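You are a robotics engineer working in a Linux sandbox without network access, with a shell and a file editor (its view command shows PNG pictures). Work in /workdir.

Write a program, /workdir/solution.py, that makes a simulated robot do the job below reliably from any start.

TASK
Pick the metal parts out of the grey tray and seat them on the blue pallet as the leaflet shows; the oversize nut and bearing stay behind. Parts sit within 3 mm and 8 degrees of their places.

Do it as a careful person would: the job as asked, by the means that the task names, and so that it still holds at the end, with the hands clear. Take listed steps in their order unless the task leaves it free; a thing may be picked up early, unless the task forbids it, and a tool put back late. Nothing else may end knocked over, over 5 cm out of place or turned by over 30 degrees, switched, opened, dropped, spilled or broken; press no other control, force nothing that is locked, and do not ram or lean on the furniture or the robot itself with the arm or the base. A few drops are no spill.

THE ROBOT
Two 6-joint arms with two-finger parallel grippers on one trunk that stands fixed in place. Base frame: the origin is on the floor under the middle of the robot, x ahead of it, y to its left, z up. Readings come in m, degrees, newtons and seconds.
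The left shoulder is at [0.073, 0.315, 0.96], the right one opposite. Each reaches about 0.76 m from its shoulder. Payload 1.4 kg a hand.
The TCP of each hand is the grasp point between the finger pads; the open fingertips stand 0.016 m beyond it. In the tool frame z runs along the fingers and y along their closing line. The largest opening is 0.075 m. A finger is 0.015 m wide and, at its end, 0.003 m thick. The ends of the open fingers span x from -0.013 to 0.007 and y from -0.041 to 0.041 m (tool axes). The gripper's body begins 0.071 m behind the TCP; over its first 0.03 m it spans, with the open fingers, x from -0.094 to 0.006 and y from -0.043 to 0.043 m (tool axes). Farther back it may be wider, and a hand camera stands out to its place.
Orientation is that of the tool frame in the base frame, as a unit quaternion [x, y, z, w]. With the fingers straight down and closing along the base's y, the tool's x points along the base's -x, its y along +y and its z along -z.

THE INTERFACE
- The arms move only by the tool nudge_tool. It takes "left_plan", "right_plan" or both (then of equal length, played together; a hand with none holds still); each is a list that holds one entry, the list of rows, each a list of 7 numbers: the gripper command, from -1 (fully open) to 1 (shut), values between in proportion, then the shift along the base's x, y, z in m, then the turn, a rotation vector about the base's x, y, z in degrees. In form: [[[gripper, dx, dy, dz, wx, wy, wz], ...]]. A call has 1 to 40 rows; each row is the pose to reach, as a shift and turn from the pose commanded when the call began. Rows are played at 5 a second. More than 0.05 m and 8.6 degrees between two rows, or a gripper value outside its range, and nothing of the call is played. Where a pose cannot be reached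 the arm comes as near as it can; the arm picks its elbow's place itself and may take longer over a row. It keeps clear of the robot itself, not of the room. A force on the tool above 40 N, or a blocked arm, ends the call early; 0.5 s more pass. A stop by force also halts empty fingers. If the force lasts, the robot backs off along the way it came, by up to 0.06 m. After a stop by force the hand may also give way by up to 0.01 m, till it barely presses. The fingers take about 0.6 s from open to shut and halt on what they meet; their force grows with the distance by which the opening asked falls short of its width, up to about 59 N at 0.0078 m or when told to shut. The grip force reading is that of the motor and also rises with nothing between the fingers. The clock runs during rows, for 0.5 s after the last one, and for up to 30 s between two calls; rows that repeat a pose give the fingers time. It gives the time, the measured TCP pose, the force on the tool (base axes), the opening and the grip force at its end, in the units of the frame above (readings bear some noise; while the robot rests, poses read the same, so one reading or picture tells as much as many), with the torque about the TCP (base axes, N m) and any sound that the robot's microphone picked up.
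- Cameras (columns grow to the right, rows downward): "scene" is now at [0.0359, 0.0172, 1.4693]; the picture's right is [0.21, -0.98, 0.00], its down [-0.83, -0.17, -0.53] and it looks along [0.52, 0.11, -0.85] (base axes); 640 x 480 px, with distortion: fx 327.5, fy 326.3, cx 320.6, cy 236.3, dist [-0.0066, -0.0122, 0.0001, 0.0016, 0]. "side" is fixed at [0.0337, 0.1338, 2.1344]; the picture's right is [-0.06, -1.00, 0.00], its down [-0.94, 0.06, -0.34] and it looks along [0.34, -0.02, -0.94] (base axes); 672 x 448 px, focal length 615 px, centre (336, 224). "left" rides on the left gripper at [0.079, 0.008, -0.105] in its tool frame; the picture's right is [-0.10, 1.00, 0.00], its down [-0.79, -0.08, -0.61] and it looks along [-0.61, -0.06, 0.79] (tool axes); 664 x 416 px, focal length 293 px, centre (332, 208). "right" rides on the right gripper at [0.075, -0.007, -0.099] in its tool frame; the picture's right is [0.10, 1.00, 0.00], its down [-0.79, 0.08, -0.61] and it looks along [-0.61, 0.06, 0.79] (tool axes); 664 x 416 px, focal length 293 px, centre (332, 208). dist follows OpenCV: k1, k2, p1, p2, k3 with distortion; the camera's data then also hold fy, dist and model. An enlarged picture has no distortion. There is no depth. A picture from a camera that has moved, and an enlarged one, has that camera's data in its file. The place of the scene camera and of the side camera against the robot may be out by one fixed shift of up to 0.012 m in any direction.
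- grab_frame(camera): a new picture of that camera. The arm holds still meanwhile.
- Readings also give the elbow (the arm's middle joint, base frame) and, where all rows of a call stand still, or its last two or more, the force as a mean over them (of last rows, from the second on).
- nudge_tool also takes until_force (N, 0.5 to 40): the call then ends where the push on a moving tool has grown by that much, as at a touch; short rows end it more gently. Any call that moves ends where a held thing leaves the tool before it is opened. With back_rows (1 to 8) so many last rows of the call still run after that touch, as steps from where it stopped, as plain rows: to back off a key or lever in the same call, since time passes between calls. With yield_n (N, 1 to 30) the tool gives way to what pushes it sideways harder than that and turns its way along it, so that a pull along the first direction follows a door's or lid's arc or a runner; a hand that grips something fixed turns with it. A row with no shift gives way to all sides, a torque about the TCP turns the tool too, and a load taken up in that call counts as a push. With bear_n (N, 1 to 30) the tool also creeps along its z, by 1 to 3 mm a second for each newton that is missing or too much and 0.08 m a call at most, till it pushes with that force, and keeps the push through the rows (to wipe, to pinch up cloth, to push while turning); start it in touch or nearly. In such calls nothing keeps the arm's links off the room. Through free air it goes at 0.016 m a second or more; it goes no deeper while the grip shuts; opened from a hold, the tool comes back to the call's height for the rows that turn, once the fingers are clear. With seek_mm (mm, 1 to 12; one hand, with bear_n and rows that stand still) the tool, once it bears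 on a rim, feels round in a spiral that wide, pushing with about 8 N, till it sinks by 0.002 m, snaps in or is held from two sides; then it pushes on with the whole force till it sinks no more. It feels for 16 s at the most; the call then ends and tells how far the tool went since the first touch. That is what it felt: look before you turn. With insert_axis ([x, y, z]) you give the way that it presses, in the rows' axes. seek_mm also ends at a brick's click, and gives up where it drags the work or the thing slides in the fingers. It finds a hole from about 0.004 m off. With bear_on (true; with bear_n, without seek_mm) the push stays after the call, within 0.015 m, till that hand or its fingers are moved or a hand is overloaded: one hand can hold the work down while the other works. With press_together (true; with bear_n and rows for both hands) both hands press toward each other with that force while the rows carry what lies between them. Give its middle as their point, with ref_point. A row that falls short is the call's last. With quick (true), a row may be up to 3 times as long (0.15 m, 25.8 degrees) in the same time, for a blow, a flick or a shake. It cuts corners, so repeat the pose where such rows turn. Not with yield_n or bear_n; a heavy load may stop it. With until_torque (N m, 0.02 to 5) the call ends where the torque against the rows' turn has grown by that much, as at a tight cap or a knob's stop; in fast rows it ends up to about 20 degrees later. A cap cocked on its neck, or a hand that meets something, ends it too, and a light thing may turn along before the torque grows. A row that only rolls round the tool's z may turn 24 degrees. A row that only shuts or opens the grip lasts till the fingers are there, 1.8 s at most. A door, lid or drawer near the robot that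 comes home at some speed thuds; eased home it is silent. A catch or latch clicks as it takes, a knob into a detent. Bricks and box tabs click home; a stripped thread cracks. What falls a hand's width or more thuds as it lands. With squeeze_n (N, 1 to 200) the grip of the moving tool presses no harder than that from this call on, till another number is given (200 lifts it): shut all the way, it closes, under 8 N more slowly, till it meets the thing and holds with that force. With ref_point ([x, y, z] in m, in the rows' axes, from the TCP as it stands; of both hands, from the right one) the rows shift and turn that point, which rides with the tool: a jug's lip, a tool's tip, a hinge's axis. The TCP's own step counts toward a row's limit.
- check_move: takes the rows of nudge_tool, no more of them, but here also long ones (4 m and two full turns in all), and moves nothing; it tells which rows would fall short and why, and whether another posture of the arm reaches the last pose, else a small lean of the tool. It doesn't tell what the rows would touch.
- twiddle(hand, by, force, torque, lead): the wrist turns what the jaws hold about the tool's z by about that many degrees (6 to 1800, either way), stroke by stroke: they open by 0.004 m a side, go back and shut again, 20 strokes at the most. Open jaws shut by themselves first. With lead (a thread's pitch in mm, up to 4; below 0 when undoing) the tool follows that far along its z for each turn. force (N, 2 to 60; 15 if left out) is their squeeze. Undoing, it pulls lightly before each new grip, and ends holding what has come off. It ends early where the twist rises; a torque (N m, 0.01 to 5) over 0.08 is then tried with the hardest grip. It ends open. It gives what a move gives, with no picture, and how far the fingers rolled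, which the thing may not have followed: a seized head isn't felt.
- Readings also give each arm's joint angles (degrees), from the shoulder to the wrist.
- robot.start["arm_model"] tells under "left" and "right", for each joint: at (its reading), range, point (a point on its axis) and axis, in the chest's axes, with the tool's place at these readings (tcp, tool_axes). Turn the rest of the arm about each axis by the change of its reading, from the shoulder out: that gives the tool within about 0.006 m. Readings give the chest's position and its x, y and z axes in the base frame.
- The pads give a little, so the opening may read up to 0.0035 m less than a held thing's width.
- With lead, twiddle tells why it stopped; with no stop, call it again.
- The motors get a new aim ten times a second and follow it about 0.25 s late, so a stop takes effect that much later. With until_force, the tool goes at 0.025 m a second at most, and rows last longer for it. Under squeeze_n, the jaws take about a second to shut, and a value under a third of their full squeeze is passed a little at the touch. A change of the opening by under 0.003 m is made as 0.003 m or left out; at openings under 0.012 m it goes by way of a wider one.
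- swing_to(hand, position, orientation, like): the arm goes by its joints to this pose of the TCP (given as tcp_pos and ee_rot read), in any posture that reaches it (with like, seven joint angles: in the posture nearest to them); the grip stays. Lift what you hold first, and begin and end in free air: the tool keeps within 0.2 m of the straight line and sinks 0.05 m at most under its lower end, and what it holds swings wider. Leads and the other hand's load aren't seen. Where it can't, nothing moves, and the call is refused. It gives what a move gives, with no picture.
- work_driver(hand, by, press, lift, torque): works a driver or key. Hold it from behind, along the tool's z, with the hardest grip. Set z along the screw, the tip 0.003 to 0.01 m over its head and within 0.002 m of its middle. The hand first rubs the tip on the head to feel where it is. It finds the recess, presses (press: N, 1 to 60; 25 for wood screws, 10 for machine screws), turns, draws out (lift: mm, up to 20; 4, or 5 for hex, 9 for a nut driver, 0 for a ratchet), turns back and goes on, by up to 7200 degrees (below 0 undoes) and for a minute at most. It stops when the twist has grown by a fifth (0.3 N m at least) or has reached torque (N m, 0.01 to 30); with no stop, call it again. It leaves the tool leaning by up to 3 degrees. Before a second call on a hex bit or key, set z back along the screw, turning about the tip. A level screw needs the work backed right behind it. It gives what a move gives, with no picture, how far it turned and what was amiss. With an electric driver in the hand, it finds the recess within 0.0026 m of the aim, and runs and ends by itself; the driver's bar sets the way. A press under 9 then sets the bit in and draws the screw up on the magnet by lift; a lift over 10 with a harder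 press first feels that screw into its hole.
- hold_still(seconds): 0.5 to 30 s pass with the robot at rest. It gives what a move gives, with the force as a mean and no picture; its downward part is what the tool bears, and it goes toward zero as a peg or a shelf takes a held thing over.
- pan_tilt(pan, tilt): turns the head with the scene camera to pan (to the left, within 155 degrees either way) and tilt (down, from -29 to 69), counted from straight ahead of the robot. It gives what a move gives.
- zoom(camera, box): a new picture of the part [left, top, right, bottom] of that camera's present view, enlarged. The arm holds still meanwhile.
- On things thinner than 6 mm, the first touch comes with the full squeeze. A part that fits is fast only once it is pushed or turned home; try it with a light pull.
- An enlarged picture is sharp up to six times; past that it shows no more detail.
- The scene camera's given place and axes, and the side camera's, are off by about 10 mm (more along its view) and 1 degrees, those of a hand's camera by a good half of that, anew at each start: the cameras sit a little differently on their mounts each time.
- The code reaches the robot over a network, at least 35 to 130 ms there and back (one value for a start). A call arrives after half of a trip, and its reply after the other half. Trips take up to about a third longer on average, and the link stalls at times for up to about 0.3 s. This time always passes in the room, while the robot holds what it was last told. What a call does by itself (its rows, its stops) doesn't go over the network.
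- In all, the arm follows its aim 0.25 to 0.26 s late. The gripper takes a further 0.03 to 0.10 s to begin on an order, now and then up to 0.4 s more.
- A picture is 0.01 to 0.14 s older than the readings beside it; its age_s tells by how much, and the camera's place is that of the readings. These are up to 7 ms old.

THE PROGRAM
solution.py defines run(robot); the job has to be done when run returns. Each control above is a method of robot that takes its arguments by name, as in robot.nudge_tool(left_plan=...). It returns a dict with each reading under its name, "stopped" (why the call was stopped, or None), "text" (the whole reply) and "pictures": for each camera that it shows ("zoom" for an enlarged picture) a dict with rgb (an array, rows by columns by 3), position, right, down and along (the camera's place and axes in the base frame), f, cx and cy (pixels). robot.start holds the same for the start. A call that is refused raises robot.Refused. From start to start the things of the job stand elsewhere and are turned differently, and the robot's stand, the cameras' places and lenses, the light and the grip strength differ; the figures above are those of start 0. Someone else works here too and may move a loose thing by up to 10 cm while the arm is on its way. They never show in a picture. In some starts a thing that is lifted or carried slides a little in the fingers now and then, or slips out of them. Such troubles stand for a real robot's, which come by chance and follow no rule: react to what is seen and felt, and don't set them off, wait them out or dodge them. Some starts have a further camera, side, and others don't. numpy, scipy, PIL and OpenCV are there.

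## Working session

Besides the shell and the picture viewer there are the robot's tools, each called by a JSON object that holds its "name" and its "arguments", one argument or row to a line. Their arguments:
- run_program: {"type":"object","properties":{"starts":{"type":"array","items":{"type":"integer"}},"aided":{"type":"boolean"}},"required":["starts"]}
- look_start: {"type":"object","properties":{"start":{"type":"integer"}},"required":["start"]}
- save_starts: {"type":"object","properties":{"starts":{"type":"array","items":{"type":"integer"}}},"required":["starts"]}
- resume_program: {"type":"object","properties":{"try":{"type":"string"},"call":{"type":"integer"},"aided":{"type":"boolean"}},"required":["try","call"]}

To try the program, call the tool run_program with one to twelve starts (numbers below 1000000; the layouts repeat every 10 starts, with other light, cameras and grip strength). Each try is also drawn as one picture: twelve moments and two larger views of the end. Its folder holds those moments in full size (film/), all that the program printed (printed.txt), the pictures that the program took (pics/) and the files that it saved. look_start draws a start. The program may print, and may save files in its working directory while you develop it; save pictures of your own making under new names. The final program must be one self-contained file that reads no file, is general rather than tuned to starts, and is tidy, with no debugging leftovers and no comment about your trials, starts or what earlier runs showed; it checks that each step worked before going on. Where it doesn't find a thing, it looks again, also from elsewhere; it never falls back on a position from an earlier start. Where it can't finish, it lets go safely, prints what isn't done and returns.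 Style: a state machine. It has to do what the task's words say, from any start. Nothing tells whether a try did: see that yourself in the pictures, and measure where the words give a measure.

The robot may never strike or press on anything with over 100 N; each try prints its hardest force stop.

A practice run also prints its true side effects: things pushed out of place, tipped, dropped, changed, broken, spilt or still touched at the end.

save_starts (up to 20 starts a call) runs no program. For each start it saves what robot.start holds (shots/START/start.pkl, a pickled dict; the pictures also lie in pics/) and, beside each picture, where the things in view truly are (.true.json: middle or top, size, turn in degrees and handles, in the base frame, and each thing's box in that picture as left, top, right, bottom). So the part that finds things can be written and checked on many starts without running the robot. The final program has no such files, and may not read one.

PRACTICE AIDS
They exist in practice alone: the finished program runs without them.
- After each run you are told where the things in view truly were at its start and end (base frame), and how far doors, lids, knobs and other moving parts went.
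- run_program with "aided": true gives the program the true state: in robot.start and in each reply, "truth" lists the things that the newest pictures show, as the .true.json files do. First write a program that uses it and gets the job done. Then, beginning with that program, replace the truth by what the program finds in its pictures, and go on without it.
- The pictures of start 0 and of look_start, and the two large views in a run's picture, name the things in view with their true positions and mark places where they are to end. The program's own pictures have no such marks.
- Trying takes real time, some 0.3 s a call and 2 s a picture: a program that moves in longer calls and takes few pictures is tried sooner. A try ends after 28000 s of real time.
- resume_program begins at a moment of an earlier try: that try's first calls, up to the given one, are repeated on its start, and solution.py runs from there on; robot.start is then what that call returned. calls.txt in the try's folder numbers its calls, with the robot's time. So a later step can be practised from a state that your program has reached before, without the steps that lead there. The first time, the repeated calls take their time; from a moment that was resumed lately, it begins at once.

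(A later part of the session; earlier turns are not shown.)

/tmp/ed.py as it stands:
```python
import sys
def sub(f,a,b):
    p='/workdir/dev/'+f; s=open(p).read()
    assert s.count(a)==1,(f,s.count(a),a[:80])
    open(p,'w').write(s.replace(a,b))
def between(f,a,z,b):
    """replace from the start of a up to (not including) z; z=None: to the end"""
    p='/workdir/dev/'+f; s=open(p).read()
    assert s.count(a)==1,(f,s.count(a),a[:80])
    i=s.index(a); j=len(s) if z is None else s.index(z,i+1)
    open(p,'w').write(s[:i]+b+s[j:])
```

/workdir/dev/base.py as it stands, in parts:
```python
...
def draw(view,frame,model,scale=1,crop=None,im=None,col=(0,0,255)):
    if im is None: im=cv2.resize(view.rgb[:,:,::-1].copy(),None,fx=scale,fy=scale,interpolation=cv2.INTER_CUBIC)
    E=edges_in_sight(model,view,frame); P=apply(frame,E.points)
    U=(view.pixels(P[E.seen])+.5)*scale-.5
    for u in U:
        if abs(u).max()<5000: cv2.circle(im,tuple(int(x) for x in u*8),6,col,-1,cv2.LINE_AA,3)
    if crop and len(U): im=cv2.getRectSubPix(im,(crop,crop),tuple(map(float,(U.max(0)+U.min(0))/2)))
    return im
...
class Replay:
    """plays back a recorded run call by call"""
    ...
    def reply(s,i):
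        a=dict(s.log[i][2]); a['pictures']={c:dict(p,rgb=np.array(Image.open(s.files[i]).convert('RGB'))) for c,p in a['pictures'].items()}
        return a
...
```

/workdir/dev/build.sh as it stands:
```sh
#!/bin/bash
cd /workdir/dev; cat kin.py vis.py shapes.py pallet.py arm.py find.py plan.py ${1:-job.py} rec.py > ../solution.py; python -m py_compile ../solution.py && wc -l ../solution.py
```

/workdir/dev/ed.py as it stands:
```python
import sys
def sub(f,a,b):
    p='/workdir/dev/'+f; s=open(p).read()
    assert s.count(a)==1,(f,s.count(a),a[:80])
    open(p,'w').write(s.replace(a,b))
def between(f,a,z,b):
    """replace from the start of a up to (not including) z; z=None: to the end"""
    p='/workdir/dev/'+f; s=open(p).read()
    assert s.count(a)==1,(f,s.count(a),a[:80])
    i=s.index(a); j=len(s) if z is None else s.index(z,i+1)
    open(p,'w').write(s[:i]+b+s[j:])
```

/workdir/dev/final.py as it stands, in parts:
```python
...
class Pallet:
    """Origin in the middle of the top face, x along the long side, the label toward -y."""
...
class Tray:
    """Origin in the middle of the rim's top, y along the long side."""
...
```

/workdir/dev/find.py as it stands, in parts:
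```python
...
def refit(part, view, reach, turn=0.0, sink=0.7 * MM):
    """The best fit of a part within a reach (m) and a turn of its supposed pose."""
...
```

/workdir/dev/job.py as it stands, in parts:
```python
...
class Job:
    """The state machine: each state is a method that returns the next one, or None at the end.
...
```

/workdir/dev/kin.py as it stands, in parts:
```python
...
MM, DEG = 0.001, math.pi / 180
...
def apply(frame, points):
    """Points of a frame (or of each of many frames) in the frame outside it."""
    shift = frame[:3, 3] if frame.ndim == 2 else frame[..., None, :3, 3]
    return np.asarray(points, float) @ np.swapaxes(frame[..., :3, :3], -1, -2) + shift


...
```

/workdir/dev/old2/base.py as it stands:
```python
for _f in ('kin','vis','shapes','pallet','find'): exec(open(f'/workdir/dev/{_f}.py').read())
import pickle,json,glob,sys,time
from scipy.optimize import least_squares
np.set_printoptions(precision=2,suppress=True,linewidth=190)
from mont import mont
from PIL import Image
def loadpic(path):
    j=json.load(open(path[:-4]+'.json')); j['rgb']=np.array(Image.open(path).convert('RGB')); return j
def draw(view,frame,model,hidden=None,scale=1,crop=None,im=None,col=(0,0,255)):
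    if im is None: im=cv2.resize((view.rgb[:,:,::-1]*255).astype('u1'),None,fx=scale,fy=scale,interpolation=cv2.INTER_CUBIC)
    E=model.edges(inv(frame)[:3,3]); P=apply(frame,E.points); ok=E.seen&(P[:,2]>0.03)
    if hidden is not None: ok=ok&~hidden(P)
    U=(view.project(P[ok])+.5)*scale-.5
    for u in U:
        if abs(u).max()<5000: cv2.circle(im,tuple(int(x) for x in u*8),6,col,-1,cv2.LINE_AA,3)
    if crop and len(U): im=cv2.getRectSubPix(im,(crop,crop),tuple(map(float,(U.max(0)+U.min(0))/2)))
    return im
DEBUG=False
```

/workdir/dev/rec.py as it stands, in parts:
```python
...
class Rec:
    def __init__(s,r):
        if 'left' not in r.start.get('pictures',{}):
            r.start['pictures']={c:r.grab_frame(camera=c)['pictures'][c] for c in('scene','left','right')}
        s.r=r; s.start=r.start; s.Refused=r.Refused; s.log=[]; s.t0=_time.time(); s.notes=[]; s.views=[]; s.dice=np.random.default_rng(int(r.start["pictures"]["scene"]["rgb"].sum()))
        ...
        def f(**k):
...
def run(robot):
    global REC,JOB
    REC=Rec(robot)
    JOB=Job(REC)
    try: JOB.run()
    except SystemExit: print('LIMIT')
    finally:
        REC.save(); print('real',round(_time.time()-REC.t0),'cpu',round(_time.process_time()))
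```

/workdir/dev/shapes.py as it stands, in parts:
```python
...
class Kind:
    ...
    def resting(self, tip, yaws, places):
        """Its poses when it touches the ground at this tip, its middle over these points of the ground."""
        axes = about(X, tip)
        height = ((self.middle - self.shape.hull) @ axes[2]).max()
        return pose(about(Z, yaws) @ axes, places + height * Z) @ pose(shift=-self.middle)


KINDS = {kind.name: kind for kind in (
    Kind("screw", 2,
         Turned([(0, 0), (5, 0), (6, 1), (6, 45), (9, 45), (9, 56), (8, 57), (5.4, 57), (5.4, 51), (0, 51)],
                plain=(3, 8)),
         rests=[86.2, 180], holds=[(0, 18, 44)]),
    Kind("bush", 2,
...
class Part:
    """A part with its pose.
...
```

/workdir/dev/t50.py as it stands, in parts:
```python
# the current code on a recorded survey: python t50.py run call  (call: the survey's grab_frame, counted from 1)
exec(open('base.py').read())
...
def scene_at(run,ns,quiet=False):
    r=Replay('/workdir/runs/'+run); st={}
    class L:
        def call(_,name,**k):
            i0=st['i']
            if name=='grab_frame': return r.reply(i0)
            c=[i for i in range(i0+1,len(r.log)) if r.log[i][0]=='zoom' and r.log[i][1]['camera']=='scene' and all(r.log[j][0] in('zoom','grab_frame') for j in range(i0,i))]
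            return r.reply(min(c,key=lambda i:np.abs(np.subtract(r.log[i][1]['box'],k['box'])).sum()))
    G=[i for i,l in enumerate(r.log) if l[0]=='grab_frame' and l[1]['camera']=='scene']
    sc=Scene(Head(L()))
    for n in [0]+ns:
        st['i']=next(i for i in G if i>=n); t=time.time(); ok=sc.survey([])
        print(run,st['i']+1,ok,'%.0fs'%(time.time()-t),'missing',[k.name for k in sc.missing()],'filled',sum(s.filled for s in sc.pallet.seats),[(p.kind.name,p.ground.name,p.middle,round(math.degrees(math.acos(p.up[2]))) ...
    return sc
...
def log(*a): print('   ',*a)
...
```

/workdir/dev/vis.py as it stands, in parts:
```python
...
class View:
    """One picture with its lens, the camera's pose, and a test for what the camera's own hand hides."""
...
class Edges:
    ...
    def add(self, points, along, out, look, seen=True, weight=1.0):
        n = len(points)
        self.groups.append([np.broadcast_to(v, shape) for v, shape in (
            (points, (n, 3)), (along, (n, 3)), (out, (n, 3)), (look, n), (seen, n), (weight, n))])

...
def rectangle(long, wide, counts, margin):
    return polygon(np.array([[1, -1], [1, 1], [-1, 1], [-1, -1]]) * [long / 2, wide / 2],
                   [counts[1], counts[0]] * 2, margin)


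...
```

```bash
cd /workdir/runs; head -30 033_start105/log.txt | cut -c1-140; ls 033_start105 | head -20
```

```text
0 prepare
13 survey
16   locate Pallet 0.45
17   locate Pallet 0.11
18   locate Pallet 0.09
18 look_round
18 survey
20   locate Pallet 0.44
21   locate Pallet 0.11
22   locate Pallet 0.10
22 look_round
23 survey
25   locate level 0.00
26   locate level 0.00
27   locate level 0.00
29   locate Pallet 0.01
30   locate Pallet 0.46
31   locate Pallet 0.12
31 look_round
32 survey
35   locate Pallet 0.23
36   locate Pallet 0.09
37   locate Pallet 0.09
37 look_round
38 survey
41   locate Pallet 0.45
42   locate Pallet 0.14
43   locate Pallet 0.08
43 look_round
44 survey
calls.txt
film
film.png
log.txt
n0016_locate_Pallet.jpg
n0017_locate_Pallet.jpg
n0018_locate_Pallet.jpg
n0020_locate_Pallet.jpg
n0021_locate_Pallet.jpg
n0022_locate_Pallet.jpg
n0025_locate_level.jpg
n0026_locate_level.jpg
n0027_locate_level.jpg
n0029_locate_Pallet.jpg
n0030_locate_Pallet.jpg
n0031_locate_Pallet.jpg
n0035_locate_Pallet.jpg
n0036_locate_Pallet.jpg
n0037_locate_Pallet.jpg
n0041_locate_Pallet.jpg
```

```bash
cd /workdir/dev; cat > /tmp/e.py <<'EOF'
from ed import *
sub('rec.py','''    JOB=Job(REC)
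''','''    JOB=Job(REC)
    if robot.start['time_s']>5:
        for seat in JOB.scene.pallet.seats[:FILLED]: seat.filled=True
        seated=Pallet.seated; Pallet.seated=lambda p:[] if p.frame is None else seated(p)
''')
sub('rec.py','DROP=0\n','DROP=0\nFILLED=8\n')
EOF
PYTHONPATH=. python /tmp/e.py; ./build.sh
```

```text
2276 ../solution.py
```

{"name": "resume_program", "arguments": {
  "try": "030_start105",
  "call": 501,
  "aided": true
}}

```text
start 105: the program ran to its end; ended at 1346 s after 255 calls; force stops 0; side effects: none; picture: runs/035_start105/film.png
truly, at the start (base frame, m): kit pallet middle [0.419, -0.241, 0.761], turned -160.0 degrees; cap screw middle [0.374, 0.344, 0.812], turned 10.0 degrees; cap screw middle [0.375, 0.118, 0.812], turned -13.0 degrees; bronze bush middle [0.448, 0.359, 0.817], turned -89.0 degrees; bronze bush middle [0.378, 0.193, 0.817], turned -89.0 degrees; shaft collar middle [0.452, 0.099, 0.811], turned 111.0 degrees; shaft collar middle [0.307, 0.228, 0.811], turned -14.0 degrees; toothed pulley middle [0.37, 0.265, 0.817], turned -89.0 degrees; ball bearing middle [0.3, 0.294, 0.811], turned -89.0 degrees; steel nut middle [0.455, 0.229, 0.811], turned -75.0 degrees; steel nut middle [0.292, 0.357, 0.811], turned -48.0 degrees; parallel key middle [0.444, 0.289, 0.81], turned -27.0 degrees; parallel key middle [0.306, 0.104, 0.81], turned 15.0 degrees; oversize nut middle [0.295, 0.169, 0.813], turned -69.0 degrees; grey picking tray middle [0.369, 0.229, 0.799], turned 1.0 degrees; oversize bearing middle [0.443, 0.165, 0.811], turned -89.0 degrees
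truly, at the end (base frame, m): kit pallet middle [0.419, -0.241, 0.761], turned -160.0 degrees; cap screw middle [0.528, -0.258, 0.775], turned 63.0 degrees; cap screw middle [0.476, -0.277, 0.775], turned -19.0 degrees; bronze bush middle [0.351, -0.323, 0.777], turned 164.0 degrees; bronze bush middle [0.411, -0.302, 0.777], turned -150.0 degrees; shaft collar middle [0.51, -0.207, 0.772], turned 15.0 degrees; shaft collar middle [0.457, -0.227, 0.772], turned -97.0 degrees; toothed pulley middle [0.395, -0.25, 0.778], turned -143.0 degrees; ball bearing middle [0.334, -0.275, 0.767], turned 151.0 degrees; steel nut middle [0.492, -0.156, 0.766], turned -160.0 degrees; steel nut middle [0.444, -0.174, 0.766], turned -159.0 degrees; parallel key middle [0.318, -0.221, 0.767], turned 20.0 degrees; parallel key middle [0.383, -0.197, 0.767], turned 20.0 degrees; grey picking tray middle [0.369, 0.229, 0.799], turned 1.0 degrees; oversize nut middle [0.295, 0.169, 0.813], turned -69.0 degrees
All twelve parts are seated.
real 429 cpu 109
```

{"name": "resume_program", "arguments": {
  "try": "030_start103",
  "call": 457,
  "aided": true
}}

```text
start 103: the program ran to its end; ended at 1493 s after 353 calls; force stops 0; side effects: none; picture: runs/036_start103/film.png
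truly, at the start (base frame, m): kit pallet middle [0.433, -0.393, 0.761], turned 93.0 degrees; cap screw middle [0.474, 0.161, 0.812], turned 9.0 degrees; cap screw middle [0.472, -0.065, 0.812], turned -14.0 degrees; bronze bush middle [0.549, 0.174, 0.817], turned -90.0 degrees; bronze bush middle [0.477, 0.01, 0.817], turned -90.0 degrees; shaft collar middle [0.549, -0.086, 0.811], turned 110.0 degrees; shaft collar middle [0.406, 0.045, 0.811], turned -15.0 degrees; toothed pulley middle [0.47, 0.082, 0.817], turned -90.0 degrees; ball bearing middle [0.4, 0.111, 0.811], turned -90.0 degrees; steel nut middle [0.554, 0.044, 0.811], turned -76.0 degrees; steel nut middle [0.393, 0.175, 0.811], turned -49.0 degrees; parallel key middle [0.544, 0.104, 0.81], turned -28.0 degrees; parallel key middle [0.403, -0.079, 0.81], turned 14.0 degrees; oversize nut middle [0.393, -0.013, 0.813], turned -70.0 degrees; oversize bearing middle [0.541, -0.02, 0.811], turned -90.0 degrees; grey picking tray middle [0.468, 0.046, 0.799], turned 0.0 degrees
truly, at the end (base frame, m): kit pallet middle [0.433, -0.393, 0.761], turned 93.0 degrees; cap screw middle [0.385, -0.491, 0.775], turned 73.0 degrees; cap screw middle [0.382, -0.435, 0.775], turned 23.0 degrees; bronze bush middle [0.374, -0.304, 0.777], turned 145.0 degrees; bronze bush middle [0.377, -0.366, 0.777], turned -120.0 degrees; shaft collar middle [0.435, -0.432, 0.772], turned -80.0 degrees; shaft collar middle [0.438, -0.488, 0.772], turned -73.0 degrees; toothed pulley middle [0.432, -0.367, 0.778], turned -144.0 degrees; ball bearing middle [0.426, -0.302, 0.767], turned 16.0 degrees; steel nut middle [0.492, -0.488, 0.766], turned -147.0 degrees; steel nut middle [0.489, -0.436, 0.766], turned 152.0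 degrees; parallel key middle [0.486, -0.372, 0.767], turned -87.0 degrees; parallel key middle [0.473, -0.176, 0.746], turned 29.0 degrees
Not seated: key.
real 507 cpu 150
```

```bash
cd /workdir/dev; python lg.py 035_start105,036_start103 | cut -c1-420
```

```text
== 035_start105
|calibrate| P.89[7 -9 12 0 2 -2] P.92 P.86 |ROUTE LACKS 0.6| P.91 P.71 P.75 P.71 P.65[3 -2 12 -1 -0 -3] P.76 P.78[-6 -0 -5 -1 1 -0] P.78 P.71 P.92 P.91 P.87 
68 nut R0.0 a0 t0 j44 @0.49,-0.15,0.78 P.70 T.55 . g23.4 > R0.0 a0 t0 j-4 seat H.47 P.75 H.56 P.71 ... i2 w2 
95 nut L3.1 a0 t0 j-52 @0.31,0.36,0.82 P.93 T.83 . g23.1 > L3.0 a0 t0 j5 @0.26,-0.10,0.75 P.99 P.98 d0 
117 nut R0.0 a0 t0 j-17 @0.26,-0.10,0.75 P.82 T.72 . g23.1 > R0.0 a0 t0 j51 seat H.86 P.76 > R4.1 a0 t0 j38 @0.34,-0.44,0.75 P.00 P.00 d1 
141 nut R1.7 a11 t11 j-76 @0.33,-0.44,0.75 |ROUTE LACKS 0.6| 
145 nut R2.0 a11 t12 j41 @0.33,-0.44,0.75 P.69[-4 -0 10 -0 0 0] P.70[-5 -0 11 -0 0 0] T.63 . g23.1 > R0.7 a11 t12 j54 seat H.93 P.78 H.97 P.78 ..... i2 w2 
175 key R0.5 a0 t0 j38 @0.31,0.11,0.82 P.89 T.84 .... g19.2 > R0.3 a0 t0 j-4 seat H.73 P.77 H.70 P.79 . i-0 
204 key L3.6 a11 t12 j-23 @0.46,0.29,0.82 P.88 T.92 . g18.9 > L3.4 a11 t11 j31 @0.43,-0.06,0.75 P.80 d2 
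226 key R0.3 a0 t0 j41 @0.43,-0.06,0.75 P.81 T.44 . g19.2 > R0.3 a0 t0 j-5 seat H.75 P.85 H.75 P.87 ... i-0 |finish|
== 036_start103
|sits key 0.33 2.58 1.0 1.32 18.86| |sits key 0.36 2.55 1.0 1.42 5.33| |calibrate| P.70[27 -26 28 -3 -5 -3] P.93[22 -16 -6 -4 -3 2] P.89[-10 4 -2 3 2 0] P.92[6 -4 -4 1 1 0] P.92[-2 6 -5 -0 -0 0] P.70[3 -1 8 1 -4 2] P.69 P.72[-8 0 -0 -0 -1 0] P.70 P.75 P.90[5 -3 -8 0 -1 1] P.85 P.83 |sits key 0.35 2.44 1.0 1.14 19.05| |sits key 0.40 2.32 1.0 1.34 6.41| 
69 nut R0.3 a11 t12 j-52 @0.49,-0.49,0.77 P.62 T.88[2 -4 -2] . g22.9 > R0.1 a11 t11 j6 seat H.84 P.84 H.85 P.76 ..... i0 |swept table None 0.0 [ 281.9 -605.5 758.4]| |sits key 0.31 2.26 1.0 1.38 18.87| |sits key 0.36 2.37 1.0 1.8 6.92| 
96 nut R0.0 a0 t0 j13 @0.49,-0.43,0.77 P.74 T.44[4 -4 -0] . g22.9 > R0.0 a0 t0 j11 seat H.58[0 0 3 -0 1 -0] P.80 H.73 P.71 m[-3 -0 -4] . i-2 |sits key 0.33 2.42 1.0 1.35 18.7| |sits key 0.38 2.41 1.0 1.73 6.73| |search| P.89 P.92 P.86 |swept table None 0.0 [ 731. -179.1 758.4]| 
136 key L4.3 a21 t22 j-6 @0.55,0.10,0.81 P.85 T.91 . g19.0 > L3.9 a21 t21 j26 @0.46,-0.06,0.81 P.67 d-0 |still key 0.28 0.14| |sits key 0.31 2.33 1.0 1.41 19.04| |sits key 0.37 2.49 1.0 1.71 7.04| 
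158 key R0.4 a0 t0 j47 @0.46,-0.06,0.81 P.86 T.86 . g19.2 > R0.4 a0 t0 j75 seat H.79 P.69 H.72 P.72 ... i-1 |swept table None 0.0 [ 281.9 -604.5 758.4]| |sits key 0.38 2.32 1.0 1.73 7.07| |search| P.92 P.87 P.86 |swept table None 0.0 [ 731.4 -176. 758.4]| 
204 key 1 NONE |make_room| |sits key 0.38 2.41 1.0 1.67 6.97| |search| P.90 P.89 P.85 |swept table None 0.0 [ 733.8 -176.7 758.4]| 
224 key 1 NONE |make_room| |sits key 0.37 2.31 1.0 1.77 6.98| |search| P.91 P.89 P.86 |swept table None 0.0 [ 729.7 -174.3 758.4]| 
244 key 1 NONE |make_room| |sits key 0.38 2.28 1.0 1.71 7.01| |search| P.91 P.89 P.86 |swept table None 0.0 [ 729.2 -175.7 758.4]| 
264 key 1 NONE |make_room| |sits key 0.36 2.39 1.0 1.81 7.13| |search| P.93 P.88 P.86 |swept table None 0.0 [ 727.6 -176.3 758.4]| 
284 key 1 NONE |make_room| |sits key 0.35 2.39 1.0 1.91 6.89| |finish| |sits key 0.36 2.36 1.0 1.84 6.56| |search| P.91 P.89 P.85 |swept table None 0.0 [ 729.6 -174.9 758.4]| 
307 key 1 NONE |make_room| |sits key 0.37 2.32 1.0 1.73 6.81| |search| P.91 P.88 P.85 |swept table None 0.0 [ 731.5 -175.1 758.4]| 
327 key 1 NONE |make_room| |sits key 0.39 2.4 1.0 1.73 7.09| |search| P.91 P.88 P.85 |swept table None 0.0 [ 729.3 -174.5 758.4]| 
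347 key 1 NONE |make_room| |sits key 0.37 2.33 1.0 1.71 6.79| |finish|
```

```bash
cd /workdir/dev; export OMP_NUM_THREADS=1; cat > t81.py <<'EOF'
# edge search along the tray's rim: the best share by kind
from t50 import *
for run,n,kinds in (('030_start108',590,['nut','bush','collar','key','pulley','bearing']),('030_start103',540,None),('028_start83',300,None),('027_start72',200,None),('028_start88',100,None),('027_start77',400,None))[int(sys.argv[1])::2]:
    sc=scene_at(run,[n]); view=sc.tray.view; t=time.time()
    places=apply(sc.tray.frame,rectangle(*np.add(Tray.OUTER,Tray.INNER)/2,(8,11),0.015)[0])
    for k in kinds or ['nut','bush','collar','key','pulley','bearing']:
        kind=KINDS[k]; fits=[refit(Part(kind,kind.resting(0.0,0.0,p),sc.foam),view,0.02,90*DEG) for p in places]
        fits.sort(key=lambda f:-f.share)
        print('  ',k,[(round(f.share,2),f.frame[:2,3]) for f in fits[:3]],'%.0fs'%(time.time()-t)); t=time.time()
    if '108' in run: cv2.imwrite('/tmp/m.png',cv2.resize(view.rgb[:,:,::-1],None,fx=1.5,fy=1.5))
EOF
(python t81.py 0 > /tmp/o0 & python t81.py 1 > /tmp/o1; wait); cut -c1-200 /tmp/o0 /tmp/o1
```

```text
030_start108 14 True 11s missing [] filled 0 []
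030_start108 609 False 1s missing [] filled 0 []
   nut [(np.float64(0.39), array([0.296, 0.312])), (np.float64(0.37), array([0.298, 0.314])), (np.float64(0.31), array([0.572, 0.313]))] 13s
   bush [(np.float64(0.27), array([0.605, 0.068])), (np.float64(0.26), array([0.606, 0.063])), (np.float64(0.26), array([0.309, 0.065]))] 2s
   collar [(np.float64(0.32), array([0.298, 0.31 ])), (np.float64(0.3), array([0.294, 0.311])), (np.float64(0.29), array([0.297, 0.348]))] 2s
   key [(np.float64(0.61), array([0.301, 0.139])), (np.float64(0.56), array([0.301, 0.097])), (np.float64(0.54), array([0.3  , 0.172]))] 10s
   pulley [(np.float64(0.34), array([0.572, 0.066])), (np.float64(0.33), array([0.572, 0.066])), (np.float64(0.32), array([0.293, 0.312]))] 3s
   bearing [(np.float64(0.19), array([0.293, 0.31 ])), (np.float64(0.19), array([0.294, 0.311])), (np.float64(0.15), array([0.306, 0.062]))] 3s
028_start83 14 True 10s missing [] filled 0 []
      swept pallet ('collar', 0) 0.36 [ 440.892 -481.802  774.403]
      swept pallet ('collar', 0) 0.33 [ 442.188 -426.088  774.403]
      swept pallet ('pulley', 0) 0.11 [ 395.519 -442.613  774.403]
      swept pallet ('pulley', 90) 0.1 [ 399.503 -498.636  774.403]
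      swept table None 0.0 [ 359.309 -749.116  749.403]
      swept table None 0.0 [ 307.168 -763.294  749.403]
028_start83 321 True 11s missing [] filled 2 [('pulley', 'pallet', array([ 0.435, -0.357,  0.777]), 0), ('bush', 'pallet', array([ 0.38 , -0.356,  0.777]), 0), ('bush', 'pallet', array([ 0.377, -0.294
   nut [(np.float64(0.39), array([0.315, 0.179])), (np.float64(0.32), array([ 0.322, -0.082])), (np.float64(0.32), array([ 0.599, -0.068]))] 15s
   bush [(np.float64(0.38), array([0.317, 0.184])), (np.float64(0.32), array([ 0.634, -0.131])), (np.float64(0.27), array([0.318, 0.172]))] 2s
   collar [(np.float64(0.35), array([0.315, 0.183])), (np.float64(0.34), array([0.317, 0.178])), (np.float64(0.27), array([0.599, 0.186]))] 2s
   key [(np.float64(0.42), array([ 0.546, -0.131])), (np.float64(0.42), array([ 0.607, -0.088])), (np.float64(0.41), array([0.605, 0.199]))] 11s
   pulley [(np.float64(0.31), array([ 0.594, -0.071])), (np.float64(0.3), array([0.315, 0.176])), (np.float64(0.3), array([0.315, 0.176]))] 2s
   bearing [(np.float64(0.15), array([ 0.597, -0.069])), (np.float64(0.14), array([0.325, 0.176])), (np.float64(0.14), array([0.325, 0.176]))] 3s
028_start88 14 True 10s missing [] filled 0 []
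      swept pallet None 0.0 [ 531.142 -384.226  779.001]
028_start88 122 True 2s missing [] filled 1 []
   nut [(np.float64(0.38), array([0.289, 0.316])), (np.float64(0.33), array([0.29 , 0.317])), (np.float64(0.33), array([0.564, 0.316]))] 15s
   bush [(np.float64(0.32), array([0.29 , 0.318])), (np.float64(0.27), array([0.597, 0.068])), (np.float64(0.25), array([0.597, 0.07 ]))] 2s
   collar [(np.float64(0.34), array([0.285, 0.313])), (np.float64(0.26), array([0.291, 0.312])), (np.float64(0.26), array([0.289, 0.35 ]))] 2s
   key [(np.float64(0.49), array([0.29 , 0.343])), (np.float64(0.42), array([0.297, 0.176])), (np.float64(0.41), array([0.552, 0.006]))] 11s
   pulley [(np.float64(0.34), array([0.564, 0.068])), (np.float64(0.34), array([0.564, 0.069])), (np.float64(0.32), array([0.285, 0.314]))] 3s
   bearing [(np.float64(0.19), array([0.285, 0.313])), (np.float64(0.17), array([0.285, 0.313])), (np.float64(0.15), array([0.564, 0.315]))] 3s
030_start103 14 True 10s missing [] filled 0 []
030_start103 567 False 1s missing [] filled 0 []
   nut [(np.float64(0.41), array([0.319, 0.172])), (np.float64(0.39), array([0.315, 0.167])), (np.float64(0.33), array([ 0.599, -0.079]))] 14s
   bush [(np.float64(0.36), array([0.318, 0.172])), (np.float64(0.29), array([ 0.32 , -0.091])), (np.float64(0.26), array([ 0.555, -0.141]))] 2s
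   collar [(np.float64(0.35), array([0.315, 0.172])), (np.float64(0.32), array([0.317, 0.166])), (np.float64(0.29), array([0.599, 0.169]))] 2s
   key [(np.float64(0.46), array([0.321, 0.185])), (np.float64(0.44), array([ 0.323, -0.102])), (np.float64(0.41), array([ 0.512, -0.143]))] 11s
   pulley [(np.float64(0.32), array([0.315, 0.165])), (np.float64(0.32), array([ 0.594, -0.082])), (np.float64(0.31), array([ 0.594, -0.082]))] 2s
   bearing [(np.float64(0.15), array([ 0.328, -0.083])), (np.float64(0.15), array([ 0.328, -0.083])), (np.float64(0.14), array([0.596, 0.168]))] 2s
027_start72 14 True 10s missing [] filled 0 []
      swept pallet None 0.0 [ 396.844 -333.751  768.448]
      swept pallet None 0.0 [ 422.621 -281.013  768.448]
027_start72 216 True 2s missing [] filled 2 [('bush', 'pallet', array([ 0.438, -0.207,  0.771]), 0), ('bush', 'table', array([ 0.311, -0.175,  0.746]), 0)]
   nut [(np.float64(0.57), array([ 0.62 , -0.055])), (np.float64(0.48), array([ 0.651, -0.028])), (np.float64(0.45), array([0.333, 0.276]))] 14s
   bush [(np.float64(0.52), array([ 0.652, -0.026])), (np.float64(0.4), array([ 0.638, -0.05 ])), (np.float64(0.35), array([0.644, 0.027]))] 2s
   collar [(np.float64(0.51), array([ 0.621, -0.056])), (np.float64(0.45), array([ 0.653, -0.031])), (np.float64(0.36), array([0.33 , 0.276]))] 2s
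   key [(np.float64(0.61), array([ 0.634, -0.042])), (np.float64(0.58), array([ 0.653, -0.034])), (np.float64(0.53), array([ 0.561, -0.035]))] 11s
   pulley [(np.float64(0.45), array([ 0.645, -0.027])), (np.float64(0.41), array([ 0.603, -0.047])), (np.float64(0.39), array([ 0.638, -0.049]))] 2s
   bearing [(np.float64(0.23), array([ 0.631, -0.056])), (np.float64(0.22), array([ 0.652, -0.03 ])), (np.float64(0.21), array([ 0.6  , -0.051]))] 3s
027_start77 14 True 10s missing [] filled 0 []
027_start77 418 False 1s missing [] filled 0 []
   nut [(np.float64(0.43), array([0.32 , 0.181])), (np.float64(0.43), array([ 0.607, -0.084])), (np.float64(0.41), array([ 0.607, -0.084]))] 14s
   bush [(np.float64(0.41), array([ 0.595, -0.169])), (np.float64(0.38), array([ 0.619, -0.083])), (np.float64(0.37), array([ 0.616, -0.083]))] 2s
   collar [(np.float64(0.44), array([ 0.613, -0.157])), (np.float64(0.4), array([0.316, 0.181])), (np.float64(0.32), array([0.316, 0.175]))] 2s
   key [(np.float64(0.58), array([ 0.606, -0.167])), (np.float64(0.5), array([0.323, 0.194])), (np.float64(0.46), array([ 0.623, -0.086]))] 11s
   pulley [(np.float64(0.39), array([ 0.601, -0.167])), (np.float64(0.37), array([ 0.306, -0.075])), (np.float64(0.35), array([ 0.607, -0.152]))] 3s
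   bearing [(np.float64(0.21), array([ 0.622, -0.156])), (np.float64(0.2), array([ 0.606, -0.169])), (np.float64(0.19), array([ 0.606, -0.086]))] 3s
```

View /tmp/m.png

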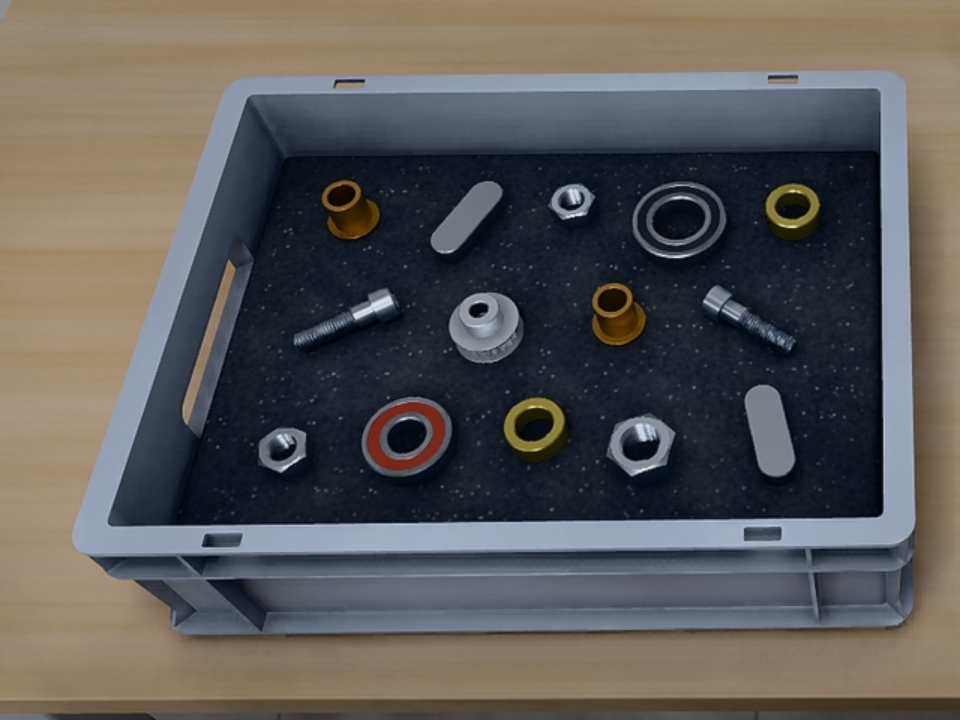

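```bash
cd /workdir/dev; export OMP_NUM_THREADS=1; cat > t82.py <<'EOF'
from t50 import *
run='030_start108'; sc=scene_at(run,[]); r=Replay('/workdir/runs/'+run); ims=[]
for n in(575,1190):
    g=next(i for i in range(n,len(r.log)) if r.log[i][0]=='grab_frame' and r.log[i][1]['camera']=='scene')
    view=View(r.reply(g+2)['pictures']['zoom']); view.frame=view.frame@sc.head.trim
    places=apply(sc.tray.frame,rectangle(*np.add(Tray.OUTER,Tray.INNER)/2,(8,11),0.015)[0]); kind=KINDS['nut']
    fits=sorted((refit(Part(kind,kind.resting(0.0,0.0,p),sc.foam),view,0.02,30*DEG) for p in places),key=lambda f:-f.share)
    print([(round(f.share,2),f.frame[:3,3]) for f in fits[:4]]); ims.append(draw(view,fits[0].frame,Part(kind,fits[0].frame,sc.foam),1.5))
cv2.imwrite('/tmp/m.png',np.hstack(ims))
EOF
python t82.py
```

```text
030_start108 14 True 10s missing [] filled 0 []
[(np.float64(0.8), array([0.435, 0.003, 0.859])), (np.float64(0.39), array([0.296, 0.312, 0.859])), (np.float64(0.35), array([0.296, 0.311, 0.859])), (np.float64(0.34), array([0.449, 0.004, 0.859]))]
[(np.float64(0.81), array([0.435, 0.003, 0.859])), (np.float64(0.39), array([0.298, 0.314, 0.859])), (np.float64(0.39), array([0.298, 0.314, 0.859])), (np.float64(0.32), array([0.449, 0.004, 0.859]))]
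```

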